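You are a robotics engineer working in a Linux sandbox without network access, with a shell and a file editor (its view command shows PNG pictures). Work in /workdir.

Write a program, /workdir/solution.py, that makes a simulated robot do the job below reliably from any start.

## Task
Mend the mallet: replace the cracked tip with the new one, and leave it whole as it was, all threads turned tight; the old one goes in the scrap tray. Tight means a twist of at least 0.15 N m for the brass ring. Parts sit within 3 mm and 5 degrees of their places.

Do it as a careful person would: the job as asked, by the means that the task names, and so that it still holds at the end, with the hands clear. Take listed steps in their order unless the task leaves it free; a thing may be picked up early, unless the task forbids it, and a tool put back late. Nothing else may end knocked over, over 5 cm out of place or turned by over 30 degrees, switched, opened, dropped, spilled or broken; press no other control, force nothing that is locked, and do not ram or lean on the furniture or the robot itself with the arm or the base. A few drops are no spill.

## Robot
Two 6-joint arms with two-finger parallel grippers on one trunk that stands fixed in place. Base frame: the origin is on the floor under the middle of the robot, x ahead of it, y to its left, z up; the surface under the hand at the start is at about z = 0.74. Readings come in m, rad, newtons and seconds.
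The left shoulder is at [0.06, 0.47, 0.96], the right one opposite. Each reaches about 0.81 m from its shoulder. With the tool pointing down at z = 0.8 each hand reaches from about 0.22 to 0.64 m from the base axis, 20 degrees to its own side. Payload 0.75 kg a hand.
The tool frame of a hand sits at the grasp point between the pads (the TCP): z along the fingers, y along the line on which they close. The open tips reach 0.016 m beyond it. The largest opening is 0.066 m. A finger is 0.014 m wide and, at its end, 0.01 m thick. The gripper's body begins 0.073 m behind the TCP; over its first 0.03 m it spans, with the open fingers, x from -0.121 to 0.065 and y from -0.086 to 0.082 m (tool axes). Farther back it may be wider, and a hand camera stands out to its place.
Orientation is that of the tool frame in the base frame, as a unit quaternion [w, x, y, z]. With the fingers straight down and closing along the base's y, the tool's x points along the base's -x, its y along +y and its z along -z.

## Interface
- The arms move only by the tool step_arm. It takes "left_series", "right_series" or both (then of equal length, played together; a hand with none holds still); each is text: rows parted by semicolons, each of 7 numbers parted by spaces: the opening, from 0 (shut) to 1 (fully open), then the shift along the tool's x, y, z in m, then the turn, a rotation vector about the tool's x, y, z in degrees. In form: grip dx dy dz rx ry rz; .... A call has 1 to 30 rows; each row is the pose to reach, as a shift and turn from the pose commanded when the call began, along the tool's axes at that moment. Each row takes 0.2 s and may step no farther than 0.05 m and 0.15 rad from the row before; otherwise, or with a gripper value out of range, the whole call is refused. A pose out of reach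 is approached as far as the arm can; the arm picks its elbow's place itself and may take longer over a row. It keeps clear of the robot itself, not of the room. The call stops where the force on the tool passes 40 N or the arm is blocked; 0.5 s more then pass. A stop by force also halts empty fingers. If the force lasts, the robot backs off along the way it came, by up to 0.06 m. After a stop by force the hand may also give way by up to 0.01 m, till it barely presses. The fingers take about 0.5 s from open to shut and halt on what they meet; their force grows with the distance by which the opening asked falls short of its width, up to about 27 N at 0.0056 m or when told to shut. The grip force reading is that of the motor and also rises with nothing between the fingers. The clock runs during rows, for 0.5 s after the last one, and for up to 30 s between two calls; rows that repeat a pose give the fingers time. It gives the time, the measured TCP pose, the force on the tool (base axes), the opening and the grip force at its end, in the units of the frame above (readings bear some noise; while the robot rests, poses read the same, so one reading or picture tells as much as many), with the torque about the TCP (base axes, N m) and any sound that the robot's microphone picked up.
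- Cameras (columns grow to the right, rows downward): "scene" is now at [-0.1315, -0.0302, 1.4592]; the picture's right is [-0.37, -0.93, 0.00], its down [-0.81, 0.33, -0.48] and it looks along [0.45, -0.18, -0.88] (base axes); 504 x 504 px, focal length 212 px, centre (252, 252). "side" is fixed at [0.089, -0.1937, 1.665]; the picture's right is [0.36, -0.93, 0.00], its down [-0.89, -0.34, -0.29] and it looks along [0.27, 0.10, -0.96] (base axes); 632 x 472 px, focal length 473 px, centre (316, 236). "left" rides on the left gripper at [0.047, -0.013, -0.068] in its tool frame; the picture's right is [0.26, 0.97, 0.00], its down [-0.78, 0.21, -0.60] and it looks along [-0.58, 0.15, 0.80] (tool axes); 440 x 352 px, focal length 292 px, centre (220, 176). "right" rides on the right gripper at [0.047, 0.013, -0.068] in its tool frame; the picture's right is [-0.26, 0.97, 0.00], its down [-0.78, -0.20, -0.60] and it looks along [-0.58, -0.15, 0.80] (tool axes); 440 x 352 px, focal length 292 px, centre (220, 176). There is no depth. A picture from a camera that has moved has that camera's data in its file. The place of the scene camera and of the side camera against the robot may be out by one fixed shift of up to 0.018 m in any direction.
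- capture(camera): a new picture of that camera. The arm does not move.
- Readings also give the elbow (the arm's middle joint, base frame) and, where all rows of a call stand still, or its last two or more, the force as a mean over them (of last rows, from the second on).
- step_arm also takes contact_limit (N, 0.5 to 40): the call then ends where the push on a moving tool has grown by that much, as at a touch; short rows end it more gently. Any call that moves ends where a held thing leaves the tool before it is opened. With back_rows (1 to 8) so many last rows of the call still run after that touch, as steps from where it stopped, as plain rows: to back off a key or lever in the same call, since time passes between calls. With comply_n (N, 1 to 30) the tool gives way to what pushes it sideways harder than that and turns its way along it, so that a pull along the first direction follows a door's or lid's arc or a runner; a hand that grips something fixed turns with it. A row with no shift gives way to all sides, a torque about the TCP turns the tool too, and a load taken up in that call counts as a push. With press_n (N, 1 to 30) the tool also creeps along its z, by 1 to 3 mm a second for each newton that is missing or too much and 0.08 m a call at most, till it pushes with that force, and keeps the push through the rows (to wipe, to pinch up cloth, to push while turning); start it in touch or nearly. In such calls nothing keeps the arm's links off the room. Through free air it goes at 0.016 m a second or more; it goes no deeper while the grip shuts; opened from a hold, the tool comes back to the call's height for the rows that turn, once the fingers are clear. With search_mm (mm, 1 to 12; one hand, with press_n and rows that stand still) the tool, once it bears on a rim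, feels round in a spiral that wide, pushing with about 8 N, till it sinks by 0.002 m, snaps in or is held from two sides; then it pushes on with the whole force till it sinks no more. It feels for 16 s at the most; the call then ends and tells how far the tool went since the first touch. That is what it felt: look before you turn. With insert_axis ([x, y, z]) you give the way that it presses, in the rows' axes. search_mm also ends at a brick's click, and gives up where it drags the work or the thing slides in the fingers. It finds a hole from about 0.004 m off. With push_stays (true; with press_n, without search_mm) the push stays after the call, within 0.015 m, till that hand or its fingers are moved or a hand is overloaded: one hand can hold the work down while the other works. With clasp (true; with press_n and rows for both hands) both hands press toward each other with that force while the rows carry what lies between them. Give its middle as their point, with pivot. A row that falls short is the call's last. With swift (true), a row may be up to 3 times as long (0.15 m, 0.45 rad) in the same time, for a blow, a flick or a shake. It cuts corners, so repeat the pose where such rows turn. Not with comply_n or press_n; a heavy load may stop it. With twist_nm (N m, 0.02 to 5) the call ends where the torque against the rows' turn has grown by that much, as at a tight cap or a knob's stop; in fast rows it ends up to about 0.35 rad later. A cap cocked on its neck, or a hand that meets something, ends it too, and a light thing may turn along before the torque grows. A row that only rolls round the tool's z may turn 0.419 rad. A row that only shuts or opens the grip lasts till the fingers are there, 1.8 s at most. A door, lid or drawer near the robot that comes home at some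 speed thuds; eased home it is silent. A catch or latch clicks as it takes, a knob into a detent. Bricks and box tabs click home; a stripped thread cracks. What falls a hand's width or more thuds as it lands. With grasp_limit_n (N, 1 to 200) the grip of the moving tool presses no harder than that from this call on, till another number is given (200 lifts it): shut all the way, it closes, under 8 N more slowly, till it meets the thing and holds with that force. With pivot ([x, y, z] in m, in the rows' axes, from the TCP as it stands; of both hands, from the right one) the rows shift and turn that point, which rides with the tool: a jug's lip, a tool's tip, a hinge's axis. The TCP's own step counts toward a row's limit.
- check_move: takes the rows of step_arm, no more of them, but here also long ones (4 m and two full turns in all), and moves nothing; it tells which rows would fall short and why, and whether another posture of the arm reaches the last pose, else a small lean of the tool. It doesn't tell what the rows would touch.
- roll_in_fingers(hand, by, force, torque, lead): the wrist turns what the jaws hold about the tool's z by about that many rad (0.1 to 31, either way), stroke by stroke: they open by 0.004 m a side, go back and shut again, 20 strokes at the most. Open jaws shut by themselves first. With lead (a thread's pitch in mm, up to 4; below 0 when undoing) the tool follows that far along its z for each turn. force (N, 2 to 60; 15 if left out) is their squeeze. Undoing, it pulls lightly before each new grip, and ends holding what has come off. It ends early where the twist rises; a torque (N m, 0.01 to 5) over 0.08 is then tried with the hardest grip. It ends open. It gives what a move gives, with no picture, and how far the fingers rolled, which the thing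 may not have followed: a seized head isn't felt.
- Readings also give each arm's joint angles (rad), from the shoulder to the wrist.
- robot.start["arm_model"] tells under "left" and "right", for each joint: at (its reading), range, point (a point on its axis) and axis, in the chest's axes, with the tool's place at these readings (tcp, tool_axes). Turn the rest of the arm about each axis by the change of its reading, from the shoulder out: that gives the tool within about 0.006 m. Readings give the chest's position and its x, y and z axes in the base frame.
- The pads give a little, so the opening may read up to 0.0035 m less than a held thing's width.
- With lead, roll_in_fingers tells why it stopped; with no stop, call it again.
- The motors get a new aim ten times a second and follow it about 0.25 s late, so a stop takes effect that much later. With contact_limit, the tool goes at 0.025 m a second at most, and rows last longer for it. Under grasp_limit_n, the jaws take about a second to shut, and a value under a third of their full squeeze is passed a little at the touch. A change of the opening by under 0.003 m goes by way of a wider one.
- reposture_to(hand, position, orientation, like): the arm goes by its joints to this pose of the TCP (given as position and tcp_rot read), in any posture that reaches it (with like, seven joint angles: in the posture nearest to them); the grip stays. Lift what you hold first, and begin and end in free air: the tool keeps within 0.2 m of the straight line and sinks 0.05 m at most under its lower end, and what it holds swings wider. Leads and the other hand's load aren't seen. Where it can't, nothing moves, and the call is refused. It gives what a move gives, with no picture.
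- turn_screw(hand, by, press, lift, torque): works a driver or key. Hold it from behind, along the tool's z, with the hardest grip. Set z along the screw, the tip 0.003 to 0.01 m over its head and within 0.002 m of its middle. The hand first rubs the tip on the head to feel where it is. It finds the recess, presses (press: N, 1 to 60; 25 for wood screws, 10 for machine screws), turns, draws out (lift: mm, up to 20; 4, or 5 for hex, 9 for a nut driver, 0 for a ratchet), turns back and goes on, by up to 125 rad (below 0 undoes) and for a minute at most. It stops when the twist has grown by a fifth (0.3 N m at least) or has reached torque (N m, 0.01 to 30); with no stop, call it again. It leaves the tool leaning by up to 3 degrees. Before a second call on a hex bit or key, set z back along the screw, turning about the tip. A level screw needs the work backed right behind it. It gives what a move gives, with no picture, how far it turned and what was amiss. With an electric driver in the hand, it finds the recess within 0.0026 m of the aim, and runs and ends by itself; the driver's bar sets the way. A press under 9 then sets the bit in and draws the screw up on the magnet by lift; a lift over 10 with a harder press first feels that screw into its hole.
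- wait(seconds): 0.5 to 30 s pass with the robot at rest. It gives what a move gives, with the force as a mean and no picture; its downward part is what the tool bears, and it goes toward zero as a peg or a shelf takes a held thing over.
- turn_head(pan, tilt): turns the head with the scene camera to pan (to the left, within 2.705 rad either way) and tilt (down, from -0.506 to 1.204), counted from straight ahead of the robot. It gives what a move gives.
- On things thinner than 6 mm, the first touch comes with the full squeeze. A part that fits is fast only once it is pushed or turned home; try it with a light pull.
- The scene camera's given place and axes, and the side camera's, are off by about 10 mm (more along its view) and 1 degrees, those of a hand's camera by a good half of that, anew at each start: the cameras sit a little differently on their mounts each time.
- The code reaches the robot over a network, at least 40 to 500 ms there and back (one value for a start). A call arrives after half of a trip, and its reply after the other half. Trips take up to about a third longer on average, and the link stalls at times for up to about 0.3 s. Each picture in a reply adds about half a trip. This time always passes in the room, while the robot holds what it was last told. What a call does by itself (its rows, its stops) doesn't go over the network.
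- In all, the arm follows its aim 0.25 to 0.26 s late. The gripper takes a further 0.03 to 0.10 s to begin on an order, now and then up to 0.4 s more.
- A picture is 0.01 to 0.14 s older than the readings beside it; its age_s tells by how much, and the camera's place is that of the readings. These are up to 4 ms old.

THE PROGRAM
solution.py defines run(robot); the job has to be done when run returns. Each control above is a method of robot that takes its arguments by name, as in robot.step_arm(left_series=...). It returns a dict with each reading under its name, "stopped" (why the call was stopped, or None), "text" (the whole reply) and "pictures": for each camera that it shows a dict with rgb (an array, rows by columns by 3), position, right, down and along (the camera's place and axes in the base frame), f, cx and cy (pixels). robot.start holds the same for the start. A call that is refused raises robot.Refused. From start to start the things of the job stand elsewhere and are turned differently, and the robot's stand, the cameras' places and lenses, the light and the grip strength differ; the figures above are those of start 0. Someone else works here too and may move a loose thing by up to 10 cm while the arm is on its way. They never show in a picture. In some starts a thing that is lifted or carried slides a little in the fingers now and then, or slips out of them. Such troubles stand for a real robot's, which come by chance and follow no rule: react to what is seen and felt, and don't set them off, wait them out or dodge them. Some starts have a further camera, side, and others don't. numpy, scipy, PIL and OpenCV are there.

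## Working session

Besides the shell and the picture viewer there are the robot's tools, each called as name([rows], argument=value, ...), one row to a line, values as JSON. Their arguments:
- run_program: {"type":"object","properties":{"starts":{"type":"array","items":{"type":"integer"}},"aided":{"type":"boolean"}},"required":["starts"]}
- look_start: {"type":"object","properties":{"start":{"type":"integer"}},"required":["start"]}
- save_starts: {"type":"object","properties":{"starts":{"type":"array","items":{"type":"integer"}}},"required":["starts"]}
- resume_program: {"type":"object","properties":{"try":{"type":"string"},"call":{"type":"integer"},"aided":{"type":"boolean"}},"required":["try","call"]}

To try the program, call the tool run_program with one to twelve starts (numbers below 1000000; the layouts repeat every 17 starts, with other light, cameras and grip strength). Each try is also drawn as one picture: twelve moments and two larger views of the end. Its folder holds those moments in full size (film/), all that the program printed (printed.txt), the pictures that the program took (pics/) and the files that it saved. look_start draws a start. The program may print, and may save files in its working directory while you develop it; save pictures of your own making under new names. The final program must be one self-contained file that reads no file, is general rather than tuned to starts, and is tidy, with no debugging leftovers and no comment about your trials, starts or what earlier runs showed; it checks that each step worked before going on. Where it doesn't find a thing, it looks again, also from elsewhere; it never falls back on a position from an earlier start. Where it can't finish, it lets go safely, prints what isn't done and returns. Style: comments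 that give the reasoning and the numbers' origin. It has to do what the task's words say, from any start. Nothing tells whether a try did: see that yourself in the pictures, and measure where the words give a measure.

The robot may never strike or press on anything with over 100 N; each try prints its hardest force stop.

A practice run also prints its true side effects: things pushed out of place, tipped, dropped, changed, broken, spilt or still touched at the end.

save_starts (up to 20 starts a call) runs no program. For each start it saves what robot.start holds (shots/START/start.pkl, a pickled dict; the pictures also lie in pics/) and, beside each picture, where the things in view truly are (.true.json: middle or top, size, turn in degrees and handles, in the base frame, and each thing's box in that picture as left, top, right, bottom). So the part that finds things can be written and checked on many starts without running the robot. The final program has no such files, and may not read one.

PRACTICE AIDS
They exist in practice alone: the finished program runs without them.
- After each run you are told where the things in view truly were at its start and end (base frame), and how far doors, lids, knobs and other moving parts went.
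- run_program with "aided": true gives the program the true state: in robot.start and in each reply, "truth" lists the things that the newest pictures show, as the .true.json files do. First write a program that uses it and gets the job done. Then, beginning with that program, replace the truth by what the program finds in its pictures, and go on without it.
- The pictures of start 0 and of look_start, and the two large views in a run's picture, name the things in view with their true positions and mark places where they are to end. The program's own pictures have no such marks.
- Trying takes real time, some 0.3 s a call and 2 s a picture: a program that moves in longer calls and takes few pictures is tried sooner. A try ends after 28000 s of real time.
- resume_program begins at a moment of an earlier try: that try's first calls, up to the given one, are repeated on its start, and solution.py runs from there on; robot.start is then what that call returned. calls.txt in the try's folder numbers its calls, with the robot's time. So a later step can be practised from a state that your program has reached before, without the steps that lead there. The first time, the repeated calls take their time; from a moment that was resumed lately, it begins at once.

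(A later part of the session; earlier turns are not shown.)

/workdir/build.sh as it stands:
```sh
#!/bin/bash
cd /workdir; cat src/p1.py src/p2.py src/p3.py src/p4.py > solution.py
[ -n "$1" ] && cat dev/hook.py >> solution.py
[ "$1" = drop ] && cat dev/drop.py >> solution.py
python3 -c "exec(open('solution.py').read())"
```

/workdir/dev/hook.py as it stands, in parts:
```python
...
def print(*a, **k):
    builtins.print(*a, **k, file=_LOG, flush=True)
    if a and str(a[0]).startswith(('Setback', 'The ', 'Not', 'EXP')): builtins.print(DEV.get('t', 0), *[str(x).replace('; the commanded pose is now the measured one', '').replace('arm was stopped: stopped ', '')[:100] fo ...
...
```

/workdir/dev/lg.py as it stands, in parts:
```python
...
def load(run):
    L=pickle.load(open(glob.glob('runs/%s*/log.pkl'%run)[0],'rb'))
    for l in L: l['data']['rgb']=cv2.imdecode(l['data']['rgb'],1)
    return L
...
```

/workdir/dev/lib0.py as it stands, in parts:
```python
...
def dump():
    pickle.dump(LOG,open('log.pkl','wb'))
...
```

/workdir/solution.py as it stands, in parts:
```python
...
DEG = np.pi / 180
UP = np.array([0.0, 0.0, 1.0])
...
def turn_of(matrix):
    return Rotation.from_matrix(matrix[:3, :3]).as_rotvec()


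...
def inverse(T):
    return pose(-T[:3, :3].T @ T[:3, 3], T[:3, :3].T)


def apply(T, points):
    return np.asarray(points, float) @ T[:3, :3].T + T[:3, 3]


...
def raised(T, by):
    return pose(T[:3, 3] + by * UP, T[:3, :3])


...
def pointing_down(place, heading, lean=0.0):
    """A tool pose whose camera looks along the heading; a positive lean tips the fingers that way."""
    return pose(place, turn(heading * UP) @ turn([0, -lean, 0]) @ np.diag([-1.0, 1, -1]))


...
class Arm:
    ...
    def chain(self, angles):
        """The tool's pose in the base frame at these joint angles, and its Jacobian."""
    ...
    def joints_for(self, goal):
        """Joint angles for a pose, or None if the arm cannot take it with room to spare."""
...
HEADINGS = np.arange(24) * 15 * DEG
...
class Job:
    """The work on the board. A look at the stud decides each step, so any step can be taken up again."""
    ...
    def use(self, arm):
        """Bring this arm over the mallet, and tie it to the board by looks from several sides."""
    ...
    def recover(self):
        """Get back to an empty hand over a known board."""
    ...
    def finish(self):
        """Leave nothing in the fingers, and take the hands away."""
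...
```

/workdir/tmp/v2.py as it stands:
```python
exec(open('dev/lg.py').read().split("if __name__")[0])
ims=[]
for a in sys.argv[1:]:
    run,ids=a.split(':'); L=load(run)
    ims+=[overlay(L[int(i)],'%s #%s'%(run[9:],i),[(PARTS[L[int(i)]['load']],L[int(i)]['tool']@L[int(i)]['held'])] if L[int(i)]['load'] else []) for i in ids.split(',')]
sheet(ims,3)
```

```bash
cd /workdir; grep -n "plan\|pick\|Setback\|FORCE\|STOP\|settle\|put_down\|find " runs/025_start309/log.txt | awk -F: '$1>150' | sed -e 's/ \+/ /g; s/##.*| tip/## tip/; s/| scrap.*//' | cut -c1-210 | head -60
```

```text
151: 373 plan new tip <80.0 -81.8 13.3 t100> (0 0 53) [0.0000] [left,right] -> [None,None] 
152: 373 plan new tip <69.8 -64.1 13.3 t100> (0 0 53) [0.0000] [left,right] -> [None,None] 
153: 373 plan new tip <68.2 -70.0 13.3 t100> (0 0 53) [0.0000] [left,right] -> [right,<94.3 -70.0 18.3 t140>] 
156: 384 settle <80.8 -70.2 24.9 t170> [0.0 1.0 0.0] 2s bias [-2.5 -1.0 -0.9]
159: 390 put_down (80 -70 0) [1.7453,-1.7453] <81.9 -70.0 20.6 t171> -> None 
166: 399 find new tip -> <69.8 -68.0 11.5 t99> 
167: 399 plan new tip <69.8 -68.0 11.5 t99> (0 0 53) [0.0000] [left,right] -> [None,None] 
168: 399 pick new tip (0 0 53) [0.0000] -> False ## tip [ 81 -68 11] t100 
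169: 399 plan new tip <69.8 -68.0 11.5 t99> (80 -70 0) [1.7453,-1.7453] [left,right] -> [left,<86.6 -68.0 18.5 t180>] 
172: 410 settle <86.8 -68.3 17.9 t180> [-0.0 -0.2 -0.9] 1s bias [-2.7 -0.5 -0.2]
175: 412 settle <87.1 -68.4 18.5 t180> [-0.6 0.0 -1.6] 2s bias [-2.7 -0.7 0.3]
176: 415 pick new tip (80 -70 0) [1.7453,-1.7453] -> True ## tip [ 80 -67 27] t100 
177: 415 plan new tip <80.0 -81.8 13.3 t100> (0 0 53) [0.0000] [left,right] -> [None,None] 
178: 415 plan new tip <68.2 -70.0 13.3 t100> (0 0 53) [0.0000] [left,right] -> [right,<94.3 -70.0 18.3 t140>] 
181: 419 settle <84.3 -70.2 25.9 t180> [ 1.3 -1.6 0.9] 2s bias [-2.1 -0.9 1.0]
184: 426 put_down (80 -70 0) [1.7453,-1.7453] <84.7 -70.0 20.7 t179> -> None 
191: 435 find new tip -> <67.5 -67.0 11.6 t98> 
192: 435 plan new tip <67.5 -67.0 11.6 t98> (0 0 53) [0.0000] [left,right] -> [None,None] 
193: 435 pick new tip (0 0 53) [0.0000] -> False ## tip [ 79 -67 11] t100 
194: 435 plan new tip <67.5 -67.0 11.6 t98> (80 -70 0) [1.7453,-1.7453] [left,right] -> [left,<84.4 -66.4 18.8 t180>] 
197: 446 settle <84.5 -66.7 18.3 t180> [ 0.0 -0.4 1.3] 1s bias [-1.4 -0.3 -1.0]
200: 450 pick new tip (80 -70 0) [1.7453,-1.7453] -> True ## tip [ 79 -66 23] t100 
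201: 450 plan new tip <80.0 -81.8 13.3 t100> (0 0 53) [0.0000] [left,right] -> [None,None] 
202: 450 plan new tip <68.2 -70.0 13.3 t100> (0 0 53) [0.0000] [left,right] -> [right,<94.3 -70.0 18.3 t140>] 
205: 454 settle <84.6 -70.3 25.9 t179> [-0.8 1.5 -1.7] 2s bias [-2.0 -0.4 1.9]
208: 460 put_down (80 -70 0) [1.7453,-1.7453] <85.6 -70.0 21.5 t179> -> None 
209: 460 seat_new_tip -> EXC Setback('the new tip cannot be stood up') ## tip [ 84 -65 11] t100 
210:Setback: the new tip cannot be stood up.
222: 485 find new tip -> <72.9 -64.3 11.9 t98> 
223: 485 plan new tip <72.9 -64.3 11.9 t98> (0 0 53) [0.0000] [left,right] -> [None,None] 
224: 485 pick new tip (0 0 53) [0.0000] -> False ## tip [ 84 -65 11] t100 
225: 485 plan new tip <72.9 -64.3 11.9 t98> (80 -70 0) [1.7453,-1.7453] [left,right] -> [right,<89.8 -64.6 19.0 t180>] 
230: 517 settle <89.5 -65.4 18.7 t180> [-0.3 0.0 0.2] 5s bias [-0.4 -1.6 -2.7]
233: 520 pick new tip (80 -70 0) [1.7453,-1.7453] -> True ## tip [ 84 -61 28] t100 
234: 520 plan new tip <68.2 70.0 13.3 t100> (0 0 53) [0.0000] [left,right] -> [right,<94.3 70.0 18.3 t140>] 
237: 528 settle <85.3 69.8 22.1 t179> [-0.4 -0.5 0.3] 2s bias [-0.5 -0.7 -2.8]
240: 534 put_down (80 70 0) [1.7453,-1.7453] <84.7 70.0 18.6 t179> -> None 
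247: 543 find new tip -> <68.0 72.8 12.1 t99> 
248: 543 plan new tip <68.0 72.8 12.1 t99> (0 0 53) [0.0000] [left,right] -> [right,<94.2 72.9 17.3 t140>] 
251: 554 settle <94.2 73.0 17.3 t140> [-0.7 0.7 1.3] 1s bias [-0.6 -2.0 -2.7]
254: 557 settle <92.2 73.7 17.4 t140> [-0.7 0.8 0.9] 3s bias [-0.5 -2.1 -3.4]
255: 560 pick new tip (0 0 53) [0.0000] -> True ## tip [82 72 24] t100 
259: 577 settle <0.2 -8.6 84.1 t120> [ 0.1 -17.7 46.6] 8s bias [ 154.2 3.7 -434.8]
260: 577 seat_new_tip -> EXC Setback('the right hand stays 28 mm off its place') ## tip [ 1 -17 119] t1 
261:Setback: the right hand stays 28 mm off its place.
266: 595 settle <92.2 73.0 22.8 t141> [ 0.6 -2.2 -3.5] 4s bias [ 189.7 17.7 -416.8]
269: 600 put_down (80 70 0) [1.7453,-1.7453] <92.4 73.1 17.8 t140> -> None 
281: 629 find new tip -> <70.4 67.1 12.0 t99> 
282: 629 plan new tip <70.4 67.1 12.0 t99> (0 0 53) [0.0000] [left,right] -> [right,<95.6 74.2 17.2 t140>] 
286: 661 settle <95.0 73.5 17.3 t140> [-1.4 -1.0 1.0] 6s bias [ 191.9 13.8 -423.3]
289: 667 settle <94.6 67.5 17.6 t140> [1.3 1.0 0.5] 6s bias [ 188.2 15.6 -424.1]
290: 670 pick new tip (0 0 53) [0.0000] -> True ## tip [85 62 16] t97 
294: 688 settle <0.4 -8.5 89.3 t121> [ -2.5 -22.6 43.6] 8s bias [ 349.5 -10.3 -824.3]
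295: 688 seat_new_tip -> EXC Setback('the right hand stays 26 mm off its place') ## tip [ -1 -23 118] t1 
296:Setback: the right hand stays 26 mm off its place.
301: 709 settle <96.7 74.0 21.7 t138> [-0.9 -0.4 -3.1] 7s bias [ 398.6 4.4 -787.9]
304: 715 put_down (80 70 0) [1.7453,-1.7453] <96.7 74.0 16.7 t138> -> None 
316: 745 find new tip -> <71.9 65.8 12.9 t99> 
317: 745 plan new tip <71.9 65.8 12.9 t99> (0 0 53) [0.0000] [left,right] -> [right,<97.1 72.9 18.0 t140>] 
322: STOP stopped in row 6 (right hand): the force on the tool passed its limit at 40 N (the readings are from after the stop); the commanded pose is now the measured one
```

```bash
cd /workdir; for f in $(grep -l "held thing left\|slipped out" runs/0{1,2}[0-9]*/log.txt | grep -v "023_\|024_\|025_"); do echo == $f; grep -B3 -A2 -m2 "held thing left" $f | sed -e 's/ \+/ /g; s/| scrap.*//; s/; the commanded.*one//g' | cut -c1-200; done
```

```text
== runs/020_start1/log.txt
EXP z 68 x 12.1 y 0.6 -> w 34.2
 235 look#19 <-1.3 -1.2 84.0 t180> 1.00 [-0.3 -0.0 -0.3] [-0.0 0.1 -0.1] 
 247 settle <-4.4 14.7 68.0 t180> [-0.5 0.3 0.5] 11s bias [-1.8 2.4 -0.4]
 STOP stopped in row 7 (right hand): the held thing left the tool
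EXP z 68 x 15.5 y -0.4 -> w 17.6
 253 look#20 <-1.0 -1.5 87.5 t180> 0.80 [-0.3 0.7 0.2] [-0.1 -0.0 0.2] 
--
EXP z 58 x -15.0 y -0.2 -> w 32.3
 335 look#26 <0.4 -0.1 83.8 t180> 1.00 [ 0.0 -0.0 -0.2] [-0.0 0.0 -0.0] 
 341 settle <-5.4 14.7 58.0 t180> [-0.1 -0.4 -0.6] 6s bias [ 0.5 -0.0 -2.9]
 STOP stopped in row 7 (right hand): the held thing left the tool
EXP z 58 x 14.7 y -0.2 -> w 14.5
 348 look#27 <-0.5 -1.7 86.2 t180> 1.00 [-0.0 0.4 -0.1] [-0.0 0.1 -0.1] 
== runs/022_start211/log.txt
 366 settle <-80.8 -50.5 16.6 t180> [-0.1 -0.1 0.7] 1s bias [ 0.0 -0.8 -1.3]
 366 look#39 <-80.2 -50.7 17.3 t180> 0.17 [ 0.7 -0.1 0.1] [ 0.0 -0.0 -0.1] UNTIED
 fits brass 0.94/0.96 <-80.7 -49.9 -0.5 t1>
 STOP stopped in row 6 (left hand): the held thing left the tool
 371 pick brass ring (0 0 55) [0.0000] -> EXC Setback('the left arm was stopped: stopped in row 6 (left hand): the held thing left the tool') ## brass [-78 -50 7] t0 | crack [-80 64 16] t0 | tip [-1 0
 371 set_ring_on -> EXC Setback('the left arm was stopped: stopped in row 6 (left hand): the held thing left the tool') ## brass [-78 -50 7] t0 | crack [-80 64 16] t0 | tip [-1 0 65] t0 
Setback: the left arm was stopped: stopped in row 6 (left hand): the held thing left the tool.
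== runs/022_start216/log.txt
 165 grip_ring 0.0539 2.8000 -> <-0.1 -0.0 54.0 t0> ## brass [-1 0 61] t0 | crack [-1 0 65] t0 | tip [-27 -83 12] t0 
 175 roll -5.60 -> -2.80 twist 0.01 z 71.4 w 35.0
 178 ring_is_free -> True 
 STOP stopped in row 7 (right hand): the held thing left the tool
 181 take_ring_off -> EXC Setback('the right arm was stopped: stopped in row 7 (right hand): the held thing left the tool') ## brass [-1 1 71] t23 | crack [ 0 -1 65] t0 | tip [-27 -83 12] t0 
Setback: the right arm was stopped: stopped in row 7 (right hand): the held thing left the tool.
 190 look#12 <22.4 -6.8 142.8 t180> 0.78 [0.9 0.9 0.1] [ 0.1 -0.0 0.1] 
== runs/022_start217/log.txt
 186 ring_is_free -> True 
 189 look#12 <-0.9 -1.7 103.5 t179> 0.93 [0.3 0.5 0.5] [0.1 0.0 0.0] 
 fits brass 0.88/0.85 held <-0.2 0.1 14.5 t179> moved [ 0.5 -1.8] 
 STOP stopped in row 13 (left hand): the held thing left the tool
 193 put_down (-120 -70 0) [0.0000] -> EXC Setback('the left arm was stopped: stopped in row 13 (left hand): the held thing left the tool') 
 193 take_ring_off -> EXC Setback('the left arm was stopped: stopped in row 13 (left hand): the held thing left the tool') ## brass [-58 -35 18] t52 | crack [ 0 -1 65] t0 | tip [ 78 -97 12] t0 
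Setback: the left arm was stopped: stopped in row 13 (left hand): the held thing left the tool.grep: runs/01[0-9]*/log.txt: No such file or directory
```

```bash
cd /workdir; python3 tmp/v2.py 025_start304:53,54 025_start300:56,57; sed -n 255,260p runs/025_start309/log.txt | cut -c1-200
```

```text
 560  pick new tip (0 0 53) [0.0000] -> True    ## brass [-100   -9    7] t0 | crack [-18  96  16] t0 | tip [82 72 24] t100 | scrap [-18  87  11] t0 | malle [87  0 29] t0 | board [0.38, -0.02] -90.0
 568  look#69 <0.4 -25.6 132.2 t122> 0.96 [ 0.8  1.3 -0.0] [ 0.1 -0.5 -0.1] 
       fits new t 0.90/0.99 held <-15.6 -0.2 19.1 t120> moved [-0.3 -2.4] 
       fits reces 0.00 <0.0 0.0 58.0 t0>
 577  settle <0.2 -8.6 84.1 t120> [  0.1 -17.7  46.6] 8s bias [ 154.2    3.7 -434.8]
 577 seat_new_tip -> EXC Setback('the right hand stays 28 mm off its place')    ## brass [-100   -9    7] t0 | crack [-18  96  16] t0 | tip [  1 -17 119] t1 | scrap [-18  87  11] t0 | malle [87  0 29]
```

View /workdir/tmp/m.png

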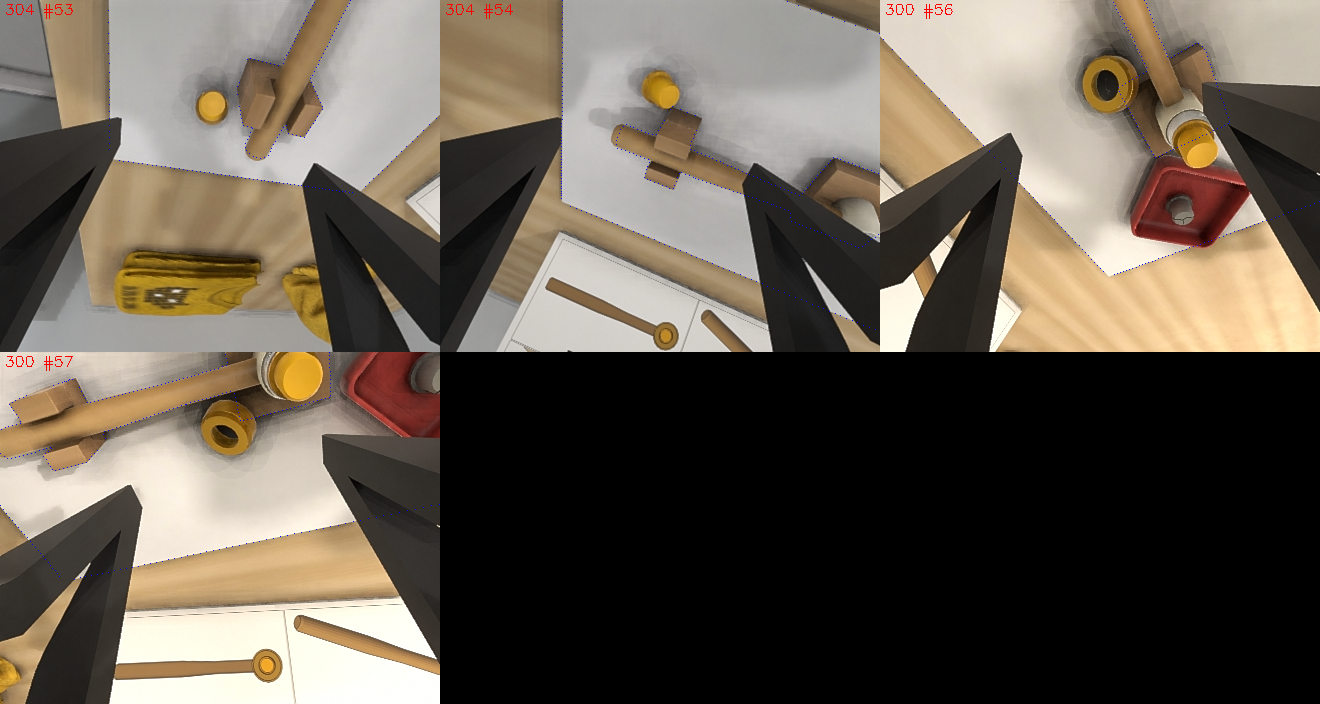

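```bash
cd /workdir; cat > dev/exp_reach.py <<'EOF'

# ==== dev: which leaning poses does the robot take?
def _run(robot):
    job = Job(robot); job.recover(); out = []
    for arm in job.arms:
        job.use(arm)
        for spot, leans in (((0, 0, 0.072), (-60, -52, -44, 45, 60, 68)), ((0.08, 0.07, 0.018), (50, 42)), ((-0.08, -0.07, 0.018), (45,))):
            for lean, heading in itertools.product(leans, HEADINGS[::2]):
                goal = pointing_down(spot, heading, lean * DEG); q = arm.joints_for(goal)
                if q is None: continue
                first = arm.angles; T0 = arm.chain(first)[0]; rows = []
                up = arm.joints_for(raised(goal, 0.06))
                if up is None: continue
                for qq in [first + s * (up - first) for s in np.linspace(0.125, 1, 8)] + [q]:
                    T = inverse(T0) @ arm.chain(qq)[0]; rows.append(' '.join('%.4f' % v for v in (1, *T[:3, 3], *turn_of(T) / DEG)))
                try: text = robot.check_move(**{arm.side + '_series': '; '.join(rows)})['text']
                except robot.Refused as e: text = 'REFUSED %s' % e
                W = apply(arm.chain(q)[0], -arm.hand_length * UP)
                out.append(dict(side=arm.side, spot=spot, lean=lean, heading=heading, q=q, T=arm.chain(q)[0], wrist=W, text=text))
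    pickle.dump(out, open('reach.pkl', 'wb'))
    job.finish()
EOF
./build.sh dev; cat dev/exp_reach.py >> solution.py
```

```text
(no output)
```

run_program(starts=[309,300], aided=true)

```text
start 309: the program ran to its end; ended at 53 s after 110 calls; force stops 0; side effects: none; picture: runs/026_start309/film.png
truly, at the start (base frame, m): tip middle [0.276, -0.043, 0.76], turned 174.0 degrees; brass ring middle [0.36, 0.02, 0.805], turned -90.0 degrees; cracked tip middle [0.36, 0.02, 0.813], turned -90.0 degrees; scrap tray top [0.447, 0.038, 0.752], turned 177.0 degrees; scrap tray middle [0.447, 0.038, 0.759], turned 177.0 degrees; mallet middle [0.36, -0.067, 0.777], turned -90.0 degrees; mallet work board middle [0.38, -0.02, 0.765], turned -90.0 degrees; mallet leaflet middle [0.651, -0.12, 0.873], turned -98.0 degrees
truly, at the end (base frame, m): tip middle [0.276, -0.043, 0.76], turned 174.0 degrees; brass ring middle [0.36, 0.02, 0.805], turned -90.0 degrees; cracked tip middle [0.36, 0.02, 0.813], turned -90.0 degrees; scrap tray top [0.447, 0.038, 0.752], turned 177.0 degrees; folded yellow t-shirt middle [0.37, -0.505, 0.771], turned -89.0 degrees; folded yellow t-shirt middle [0.38, -0.501, 0.75], turned -91.0 degrees; black two-by-four brick middle [0.37, 0.579, 0.746], turned -88.0 degrees; black two-by-four brick middle [0.324, 0.614, 0.746], turned 88.0 degrees; black two-by-four brick middle [0.274, 0.612, 0.746], turned -90.0 degrees; black two-by-four brick middle [0.376, 0.645, 0.746], turned 86.0 degrees; black two-by-six brick middle [0.324, 0.691, 0.746], turned -91.0 degrees; black two-by-six brick middle [0.274, 0.688, 0.746], turned 92.0 degrees; crumpled yellow t-shirt middle [0.638, -0.487, 0.773]

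start 300: the program ran to its end; ended at 82 s after 95 calls; force stops 0; side effects: none; picture: runs/026_start300/film.png
truly, at the start (base frame, m): tip middle [0.359, -0.108, 0.76], turned 99.0 degrees; brass ring middle [0.46, -0.03, 0.805], turned -90.0 degrees; cracked tip middle [0.46, -0.03, 0.813], turned -90.0 degrees; scrap tray top [0.487, 0.065, 0.752], turned 135.0 degrees; scrap tray middle [0.487, 0.065, 0.759], turned 135.0 degrees; mallet middle [0.46, -0.117, 0.777], turned -90.0 degrees; mallet work board middle [0.48, -0.07, 0.765], turned -90.0 degrees
truly, at the end (base frame, m): tip middle [0.359, -0.108, 0.76], turned 99.0 degrees; brass ring middle [0.46, -0.03, 0.805], turned -90.0 degrees; cracked tip middle [0.46, -0.03, 0.813], turned -90.0 degrees; scrap tray top [0.487, 0.065, 0.752], turned 135.0 degrees; folded yellow t-shirt middle [0.47, -0.555, 0.771], turned -89.0 degrees; black two-by-four brick middle [0.374, 0.562, 0.746], turned -90.0 degrees; black two-by-four brick middle [0.424, 0.564, 0.746], turned 88.0 degrees; black two-by-four brick middle [0.47, 0.529, 0.746], turned -88.0 degrees; folded yellow t-shirt middle [0.48, -0.551, 0.75], turned -91.0 degrees; black two-by-six brick middle [0.374, 0.638, 0.746], turned 92.0 degrees; black two-by-four brick middle [0.476, 0.595, 0.746], turned 86.0 degrees; black two-by-six brick middle [0.424, 0.641, 0.746], turned -91.0 degrees; yellow two-by-two brick middle [0.473, 0.653, 0.746], turned 95.0 degrees
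```

```bash
cd /workdir; python3 - <<'EOF'
import pickle,glob,re,collections,numpy as np
np.set_printoptions(precision=2,suppress=True)
for f in sorted(glob.glob('runs/026*/reach.pkl')):
    D=pickle.load(open(f,'rb')); print(f,len(D))
    c=collections.Counter(re.sub(r'[-\d.]+','#',d['text'])[:260] for d in D)
    for k,v in c.most_common(6): print(v,k)
EOF
```

```text
runs/026_start300/reach.pkl 63
60 every row is in reach
2 left hand would fall short: row #, # (row #: the arm is stretched; short by # m and # rad; another posture of the arm reaches the last pose)
1 left hand would fall short: row # (row #: the arm is stretched; short by # m and # rad; another posture of the arm reaches the last pose)
runs/026_start309/reach.pkl 83
74 every row is in reach
4 left hand would fall short: row #, # (row #: joint # at its end (# is at the shoulder); short by # m and # rad; another posture of the arm reaches the last pose)
2 right hand would fall short: row #, # (row #: joint # at its end (# is at the shoulder); short by # m and # rad; another posture of the arm reaches the last pose)
1 left hand would fall short: row # (row #: the arm would meet the robot's body; short by # m and # rad; no clear posture reaches the last pose from here; it does with the tool turned by [#, #, #] rad about the base axes)
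1 right hand would fall short: row #, # (row #: the arm can't take that pose from this posture; short by # m and # rad; another posture of the arm reaches the last pose)
1 right hand would fall short: row # (row #: the arm would meet the robot's body; short by # m and # rad; no clear posture reaches the last pose from here; it does with the tool turned by [#, #, #] rad about the base axes)
```

```bash
cd /workdir; python3 - <<'EOF'
import pickle,glob,re,collections,numpy as np
np.set_printoptions(precision=2,suppress=True,linewidth=200)
D=[d for f in sorted(glob.glob('runs/026*/reach.pkl')) for d in pickle.load(open(f,'rb'))]
for d in D:
    ok=d['text'].startswith('every')
    if not ok or d['wrist'][0]<0.24: print('ok ' if ok else 'NO ',d['side'],d['spot'][:2],d['lean'],int(np.degrees(d['heading'])),'wrist',d['wrist'],'q',d['q'],d['text'][28:110] if not ok else '')
print(collections.Counter((d['spot'][:2],d['lean']) for d in D))
EOF
```

```text
NO  left (0, 0) -60 239 wrist [0.31 0.06 0.92] q [ 1.03  0.82  1.48 -1.87  0.42 -0.99] row 8 (row 8: the arm is stretched; short by 0.031 m and 4.468 rad; another postur
NO  left (0, 0) -52 239 wrist [0.32 0.05 0.94] q [ 1.01  0.8   1.41 -1.36  0.34 -1.49] row 8, 9 (row 8: the arm is stretched; short by 0.02 m and 4.468 rad; another post
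NO  left (0, 0) -44 239 wrist [0.34 0.04 0.97] q [ 0.99  0.81  1.32 -0.81  0.39 -2.04] row 8, 9 (row 8: the arm is stretched; short by 0.011 m and 4.451 rad; another pos
NO  left (0, 0) -60 239 wrist [0.21 0.11 0.92] q [ 1.18  0.63  1.92 -2.07  0.64 -0.58] row 8, 9 (row 8: joint 4 at its end (1 is at the shoulder); short by 0.007 m and 0
ok  left (0, 0) -60 270 wrist [0.19 0.02 0.92] q [ 1.29  0.78  1.57 -1.34  1.02 -0.91] 
ok  left (0, 0) -60 300 wrist [ 0.21 -0.07  0.92] q [ 1.3   1.05  0.99 -0.99  1.53 -1.02] 
NO  left (0, 0) -52 239 wrist [0.22 0.1  0.94] q [ 1.15  0.59  1.87 -1.79  0.49 -0.87] row 8, 9 (row 8: joint 6 at its end (1 is at the shoulder); short by 0.006 m and 0
ok  left (0, 0) -52 270 wrist [0.2  0.02 0.94] q [ 1.26  0.74  1.55 -1.18  0.94 -1.06] 
ok  left (0, 0) -52 300 wrist [ 0.22 -0.06  0.94] q [ 1.27  0.99  1.03 -0.88  1.46 -1.06] 
NO  left (0, 0) -44 239 wrist [0.24 0.09 0.96] q [ 1.13  0.58  1.8  -1.35  0.41 -1.33] row 8, 9 (row 8: joint 6 at its end (1 is at the shoulder); short by 0.003 m and 0
ok  left (0, 0) -44 270 wrist [0.22 0.02 0.96] q [ 1.23  0.71  1.52 -0.99  0.89 -1.25] 
ok  left (0, 0) 45 59 wrist [0.24 0.09 0.96] q [ 1.13  0.58  1.81 -1.41  0.42  1.87] 
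ok  left (0, 0) 45 90 wrist [0.22 0.02 0.96] q [ 1.23  0.72  1.52 -1.02  0.9   1.92] 
ok  left (0, 0) 45 119 wrist [ 0.24 -0.05  0.96] q [ 1.24  0.95  1.06 -0.78  1.39  2.03] 
ok  left (0, 0) 60 59 wrist [0.21 0.11 0.92] q [ 1.18  0.63  1.92 -2.07  0.64  2.55] 
ok  left (0, 0) 60 90 wrist [0.19 0.02 0.92] q [ 1.29  0.78  1.57 -1.34  1.02  2.23] 
ok  left (0, 0) 60 119 wrist [ 0.21 -0.07  0.92] q [ 1.3   1.05  0.99 -0.99  1.53  2.12] 
ok  left (0, 0) 68 59 wrist [0.2  0.11 0.89] q [ 1.2   0.68  1.94 -2.23  0.81  2.73] 
ok  left (0, 0) 68 90 wrist [0.18 0.02 0.89] q [ 1.32  0.84  1.57 -1.48  1.12  2.35] 
ok  left (0, 0) 68 119 wrist [ 0.2  -0.07  0.89] q [ 1.32  1.12  0.95 -1.1   1.61  2.15] 
ok  left (-0.08, -0.07) 45 59 wrist [0.17 0.17 0.91] q [ 1.22  0.55  2.22 -2.05  0.54  2.68] 
ok  left (-0.08, -0.07) 45 90 wrist [0.15 0.1  0.91] q [ 1.33  0.64  1.97 -1.26  0.8   2.4 ] 
NO  left (-0.08, -0.07) 45 119 wrist [0.17 0.03 0.91] q [ 1.33  0.78  1.63 -0.83  1.16  2.39] row 9 (row 9: the arm would meet the robot's body; short by 0.011 m and 0.0 rad; n
ok  left (-0.08, -0.07) 45 150 wrist [ 0.22 -0.02  0.91] q [ 1.26  0.95  1.27 -0.55  1.52  2.52] 
NO  left (-0.08, -0.07) 45 239 wrist [0.41 0.03 0.91] q [ 0.9   1.12  0.91  0.27  1.86 -2.78] row 8, 9 (row 8: joint 6 at its end (1 is at the shoulder); short by 0.002 m and 0
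NO  right (0, 0) -60 0 wrist [ 0.35 -0.15  0.92] q [0.83 0.71 1.73 1.82 0.64 0.8 ]  row 8, 9 (row 8: the arm can't take that pose from this posture; short by 0.005 m
ok  right (0, 0) -60 270 wrist [0.18 0.02 0.92] q [ 1.33  0.89  1.34 -1.3   1.07 -1.04] 
ok  right (0, 0) -60 300 wrist [ 0.2  -0.06  0.92] q [ 1.23  0.71  1.74 -1.93  0.63 -0.76] 
NO  right (0, 0) -52 0 wrist [ 0.35 -0.13  0.94] q [0.85 0.68 1.68 1.52 0.53 1.1 ]  row 8, 9 (row 8: joint 6 at its end (1 is at the shoulder); short by 0.005 m and 
ok  right (0, 0) -52 270 wrist [0.19 0.02 0.94] q [ 1.3   0.85  1.32 -1.14  1.01 -1.18] 
ok  right (0, 0) -52 300 wrist [ 0.22 -0.05  0.94] q [ 1.21  0.68  1.69 -1.63  0.51 -1.07] 
NO  right (0, 0) -44 0 wrist [ 0.35 -0.11  0.96] q [0.88 0.67 1.61 1.12 0.49 1.5 ]  row 8, 9 (row 8: joint 6 at its end (1 is at the shoulder); short by 0.003 m and 
ok  right (0, 0) -44 270 wrist [0.21 0.02 0.96] q [ 1.27  0.83  1.29 -0.96  0.97 -1.34] 
ok  right (0, 0) -44 300 wrist [ 0.23 -0.05  0.96] q [ 1.19  0.67  1.62 -1.21  0.47 -1.5 ] 
ok  right (0, 0) 45 90 wrist [0.21 0.02 0.96] q [ 1.27  0.83  1.3  -0.98  0.98  1.82] 
ok  right (0, 0) 45 119 wrist [ 0.23 -0.05  0.96] q [ 1.19  0.67  1.63 -1.26  0.47  1.7 ] 
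ok  right (0, 0) 60 90 wrist [0.18 0.02 0.92] q [ 1.33  0.89  1.34 -1.3   1.07  2.1 ] 
ok  right (0, 0) 60 119 wrist [ 0.2  -0.06  0.92] q [ 1.23  0.71  1.74 -1.93  0.62  2.38] 
ok  right (0, 0) 68 90 wrist [0.17 0.02 0.89] q [ 1.36  0.94  1.34 -1.44  1.15  2.21] 
ok  right (0, 0) 68 119 wrist [ 0.19 -0.07  0.89] q [ 1.25  0.75  1.77 -2.12  0.78  2.58] 
NO  right (-0.08, -0.07) 45 119 wrist [0.16 0.03 0.91] q [ 1.37  0.93  1.3  -1.14  0.63  1.69]  row 9 (row 9: the arm would meet the robot's body; short by 0.009 m and 0.0 rad; 
Counter({((-0.08, -0.07), 45): 22, ((0, 0), -52): 18, ((0, 0), -60): 17, ((0, 0), -44): 17, ((0, 0), 45): 17, ((0, 0), 60): 17, ((0, 0), 68): 17, ((0.08, 0.07), 50): 11, ((0.08, 0.07), 42): 10})
```

```bash
cd /workdir; awk '$2>560 && $2<579' runs/025_start309/calls.txt | tr '\n' ';'; cat > solution.py <<'EOF'
def run(robot):
    print(robot.start['text'][:900])
    print(robot.check_move(right_series='0 0 0 0.03 0 0 0')['text'])
EOF
```

```text
320 560.3 s step_arm;321 562.6 s step_arm;322 567.3 s step_arm;323 568.3 s step_arm;324 568.3 s capture;325 569.4 s step_arm;326 570.1 s step_arm;327 570.9 s step_arm;328 571.7 s step_arm;329 572.5 s step_arm;330 573.3 s step_arm;331 574.1 s step_arm;332 574.9 s step_arm;333 575.7 s step_arm;334 576.5 s step_arm;335 577.3 s step_arm;336 578.5 s step_arm;
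```

resume_program(try="025_start309", call=325)

```text
start 309: the program ran to its end; ended at 568 s after 1 calls; force stops 0; side effects: mallet tip on the floor; picture: runs/027_start309/film.png
truly, at the start (base frame, m): tip middle [0.276, -0.043, 0.76], turned 174.0 degrees; brass ring middle [0.36, 0.02, 0.805], turned -90.0 degrees; cracked tip middle [0.36, 0.02, 0.813], turned -90.0 degrees; scrap tray top [0.447, 0.038, 0.752], turned 177.0 degrees; scrap tray middle [0.447, 0.038, 0.759], turned 177.0 degrees; mallet middle [0.36, -0.067, 0.777], turned -90.0 degrees; mallet work board middle [0.38, -0.02, 0.765], turned -90.0 degrees; mallet leaflet middle [0.651, -0.12, 0.873], turned -98.0 degrees
truly, at the end (base frame, m): tip middle [0.597, -0.107, 0.011], turned -163.0 degrees; brass ring middle [0.351, 0.118, 0.755], turned 33.0 degrees; cracked tip middle [0.456, 0.036, 0.764], turned 172.0 degrees; scrap tray top [0.448, 0.038, 0.752], turned 177.0 degrees; mallet middle [0.361, -0.066, 0.777], turned -90.0 degrees; mallet work board middle [0.381, -0.02, 0.765], turned -90.0 degrees; scrap tray middle [0.448, 0.038, 0.759], turned 177.0 degrees; mallet leaflet middle [0.651, -0.12, 0.873], turned -98.0 degrees; black two-by-four brick middle [0.37, 0.579, 0.746], turned -88.0 degrees; black two-by-four brick middle [0.324, 0.614, 0.746], turned 88.0 degrees; black two-by-four brick middle [0.274, 0.612, 0.746], turned -90.0 degrees; black two-by-four brick middle [0.376, 0.645, 0.746], turned 86.0 degrees; black two-by-six brick middle [0.274, 0.688, 0.746], turned 92.0 degrees; black two-by-six brick middle [0.324, 0.691, 0.746], turned -91.0 degrees
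time_s: 568.1
left_position: [0.3157, 0.398, 1.0658]
left_tcp_rot: [0.002, -0.009, 1.0, -0.015]
left_force: [0.5, -0.4, -0.2]
left_ft_torque: [0.02, -0.01, 0.03]
left_grip_width: 0.0659
left_grasp_force: 0.0
left_joint angles: [0.253, -0.316, 0.0, 1.88, 0.028, 1.567, 0.271]
left_elbow: [0.0259, 0.4777, 1.265]
right_position: [0.3271, 0.0303, 0.8828]
right_tcp_rot: [-0.013, 0.869, 0.012, 0.494]
right_force: [0.8, 2.4, 4.4]
right_ft_torque: [-0.11, 0.56, -0.13]
right_grip_width: 0.0
right_grasp_force: 20.8
right_joint angles: [1.379, 0.742, 0.0, 1.377, -1.192, 1.122, -1.164]
right_elbow: [0.1079, -0.2285, 1.1421]
right hand out of reach, approached as far as the arm can: row 1 (row 1: the arm would meet the robot's body; short by 0.011 m and 0.017 rad)
right joints allow a turn about the tool's z of: [4.189, -1.92]
chest position: [-0.0, 0.0001, 0.9599]
chest axes: [[1.0, 0.0, 0.0], [0.0, 
every row is in reach
```

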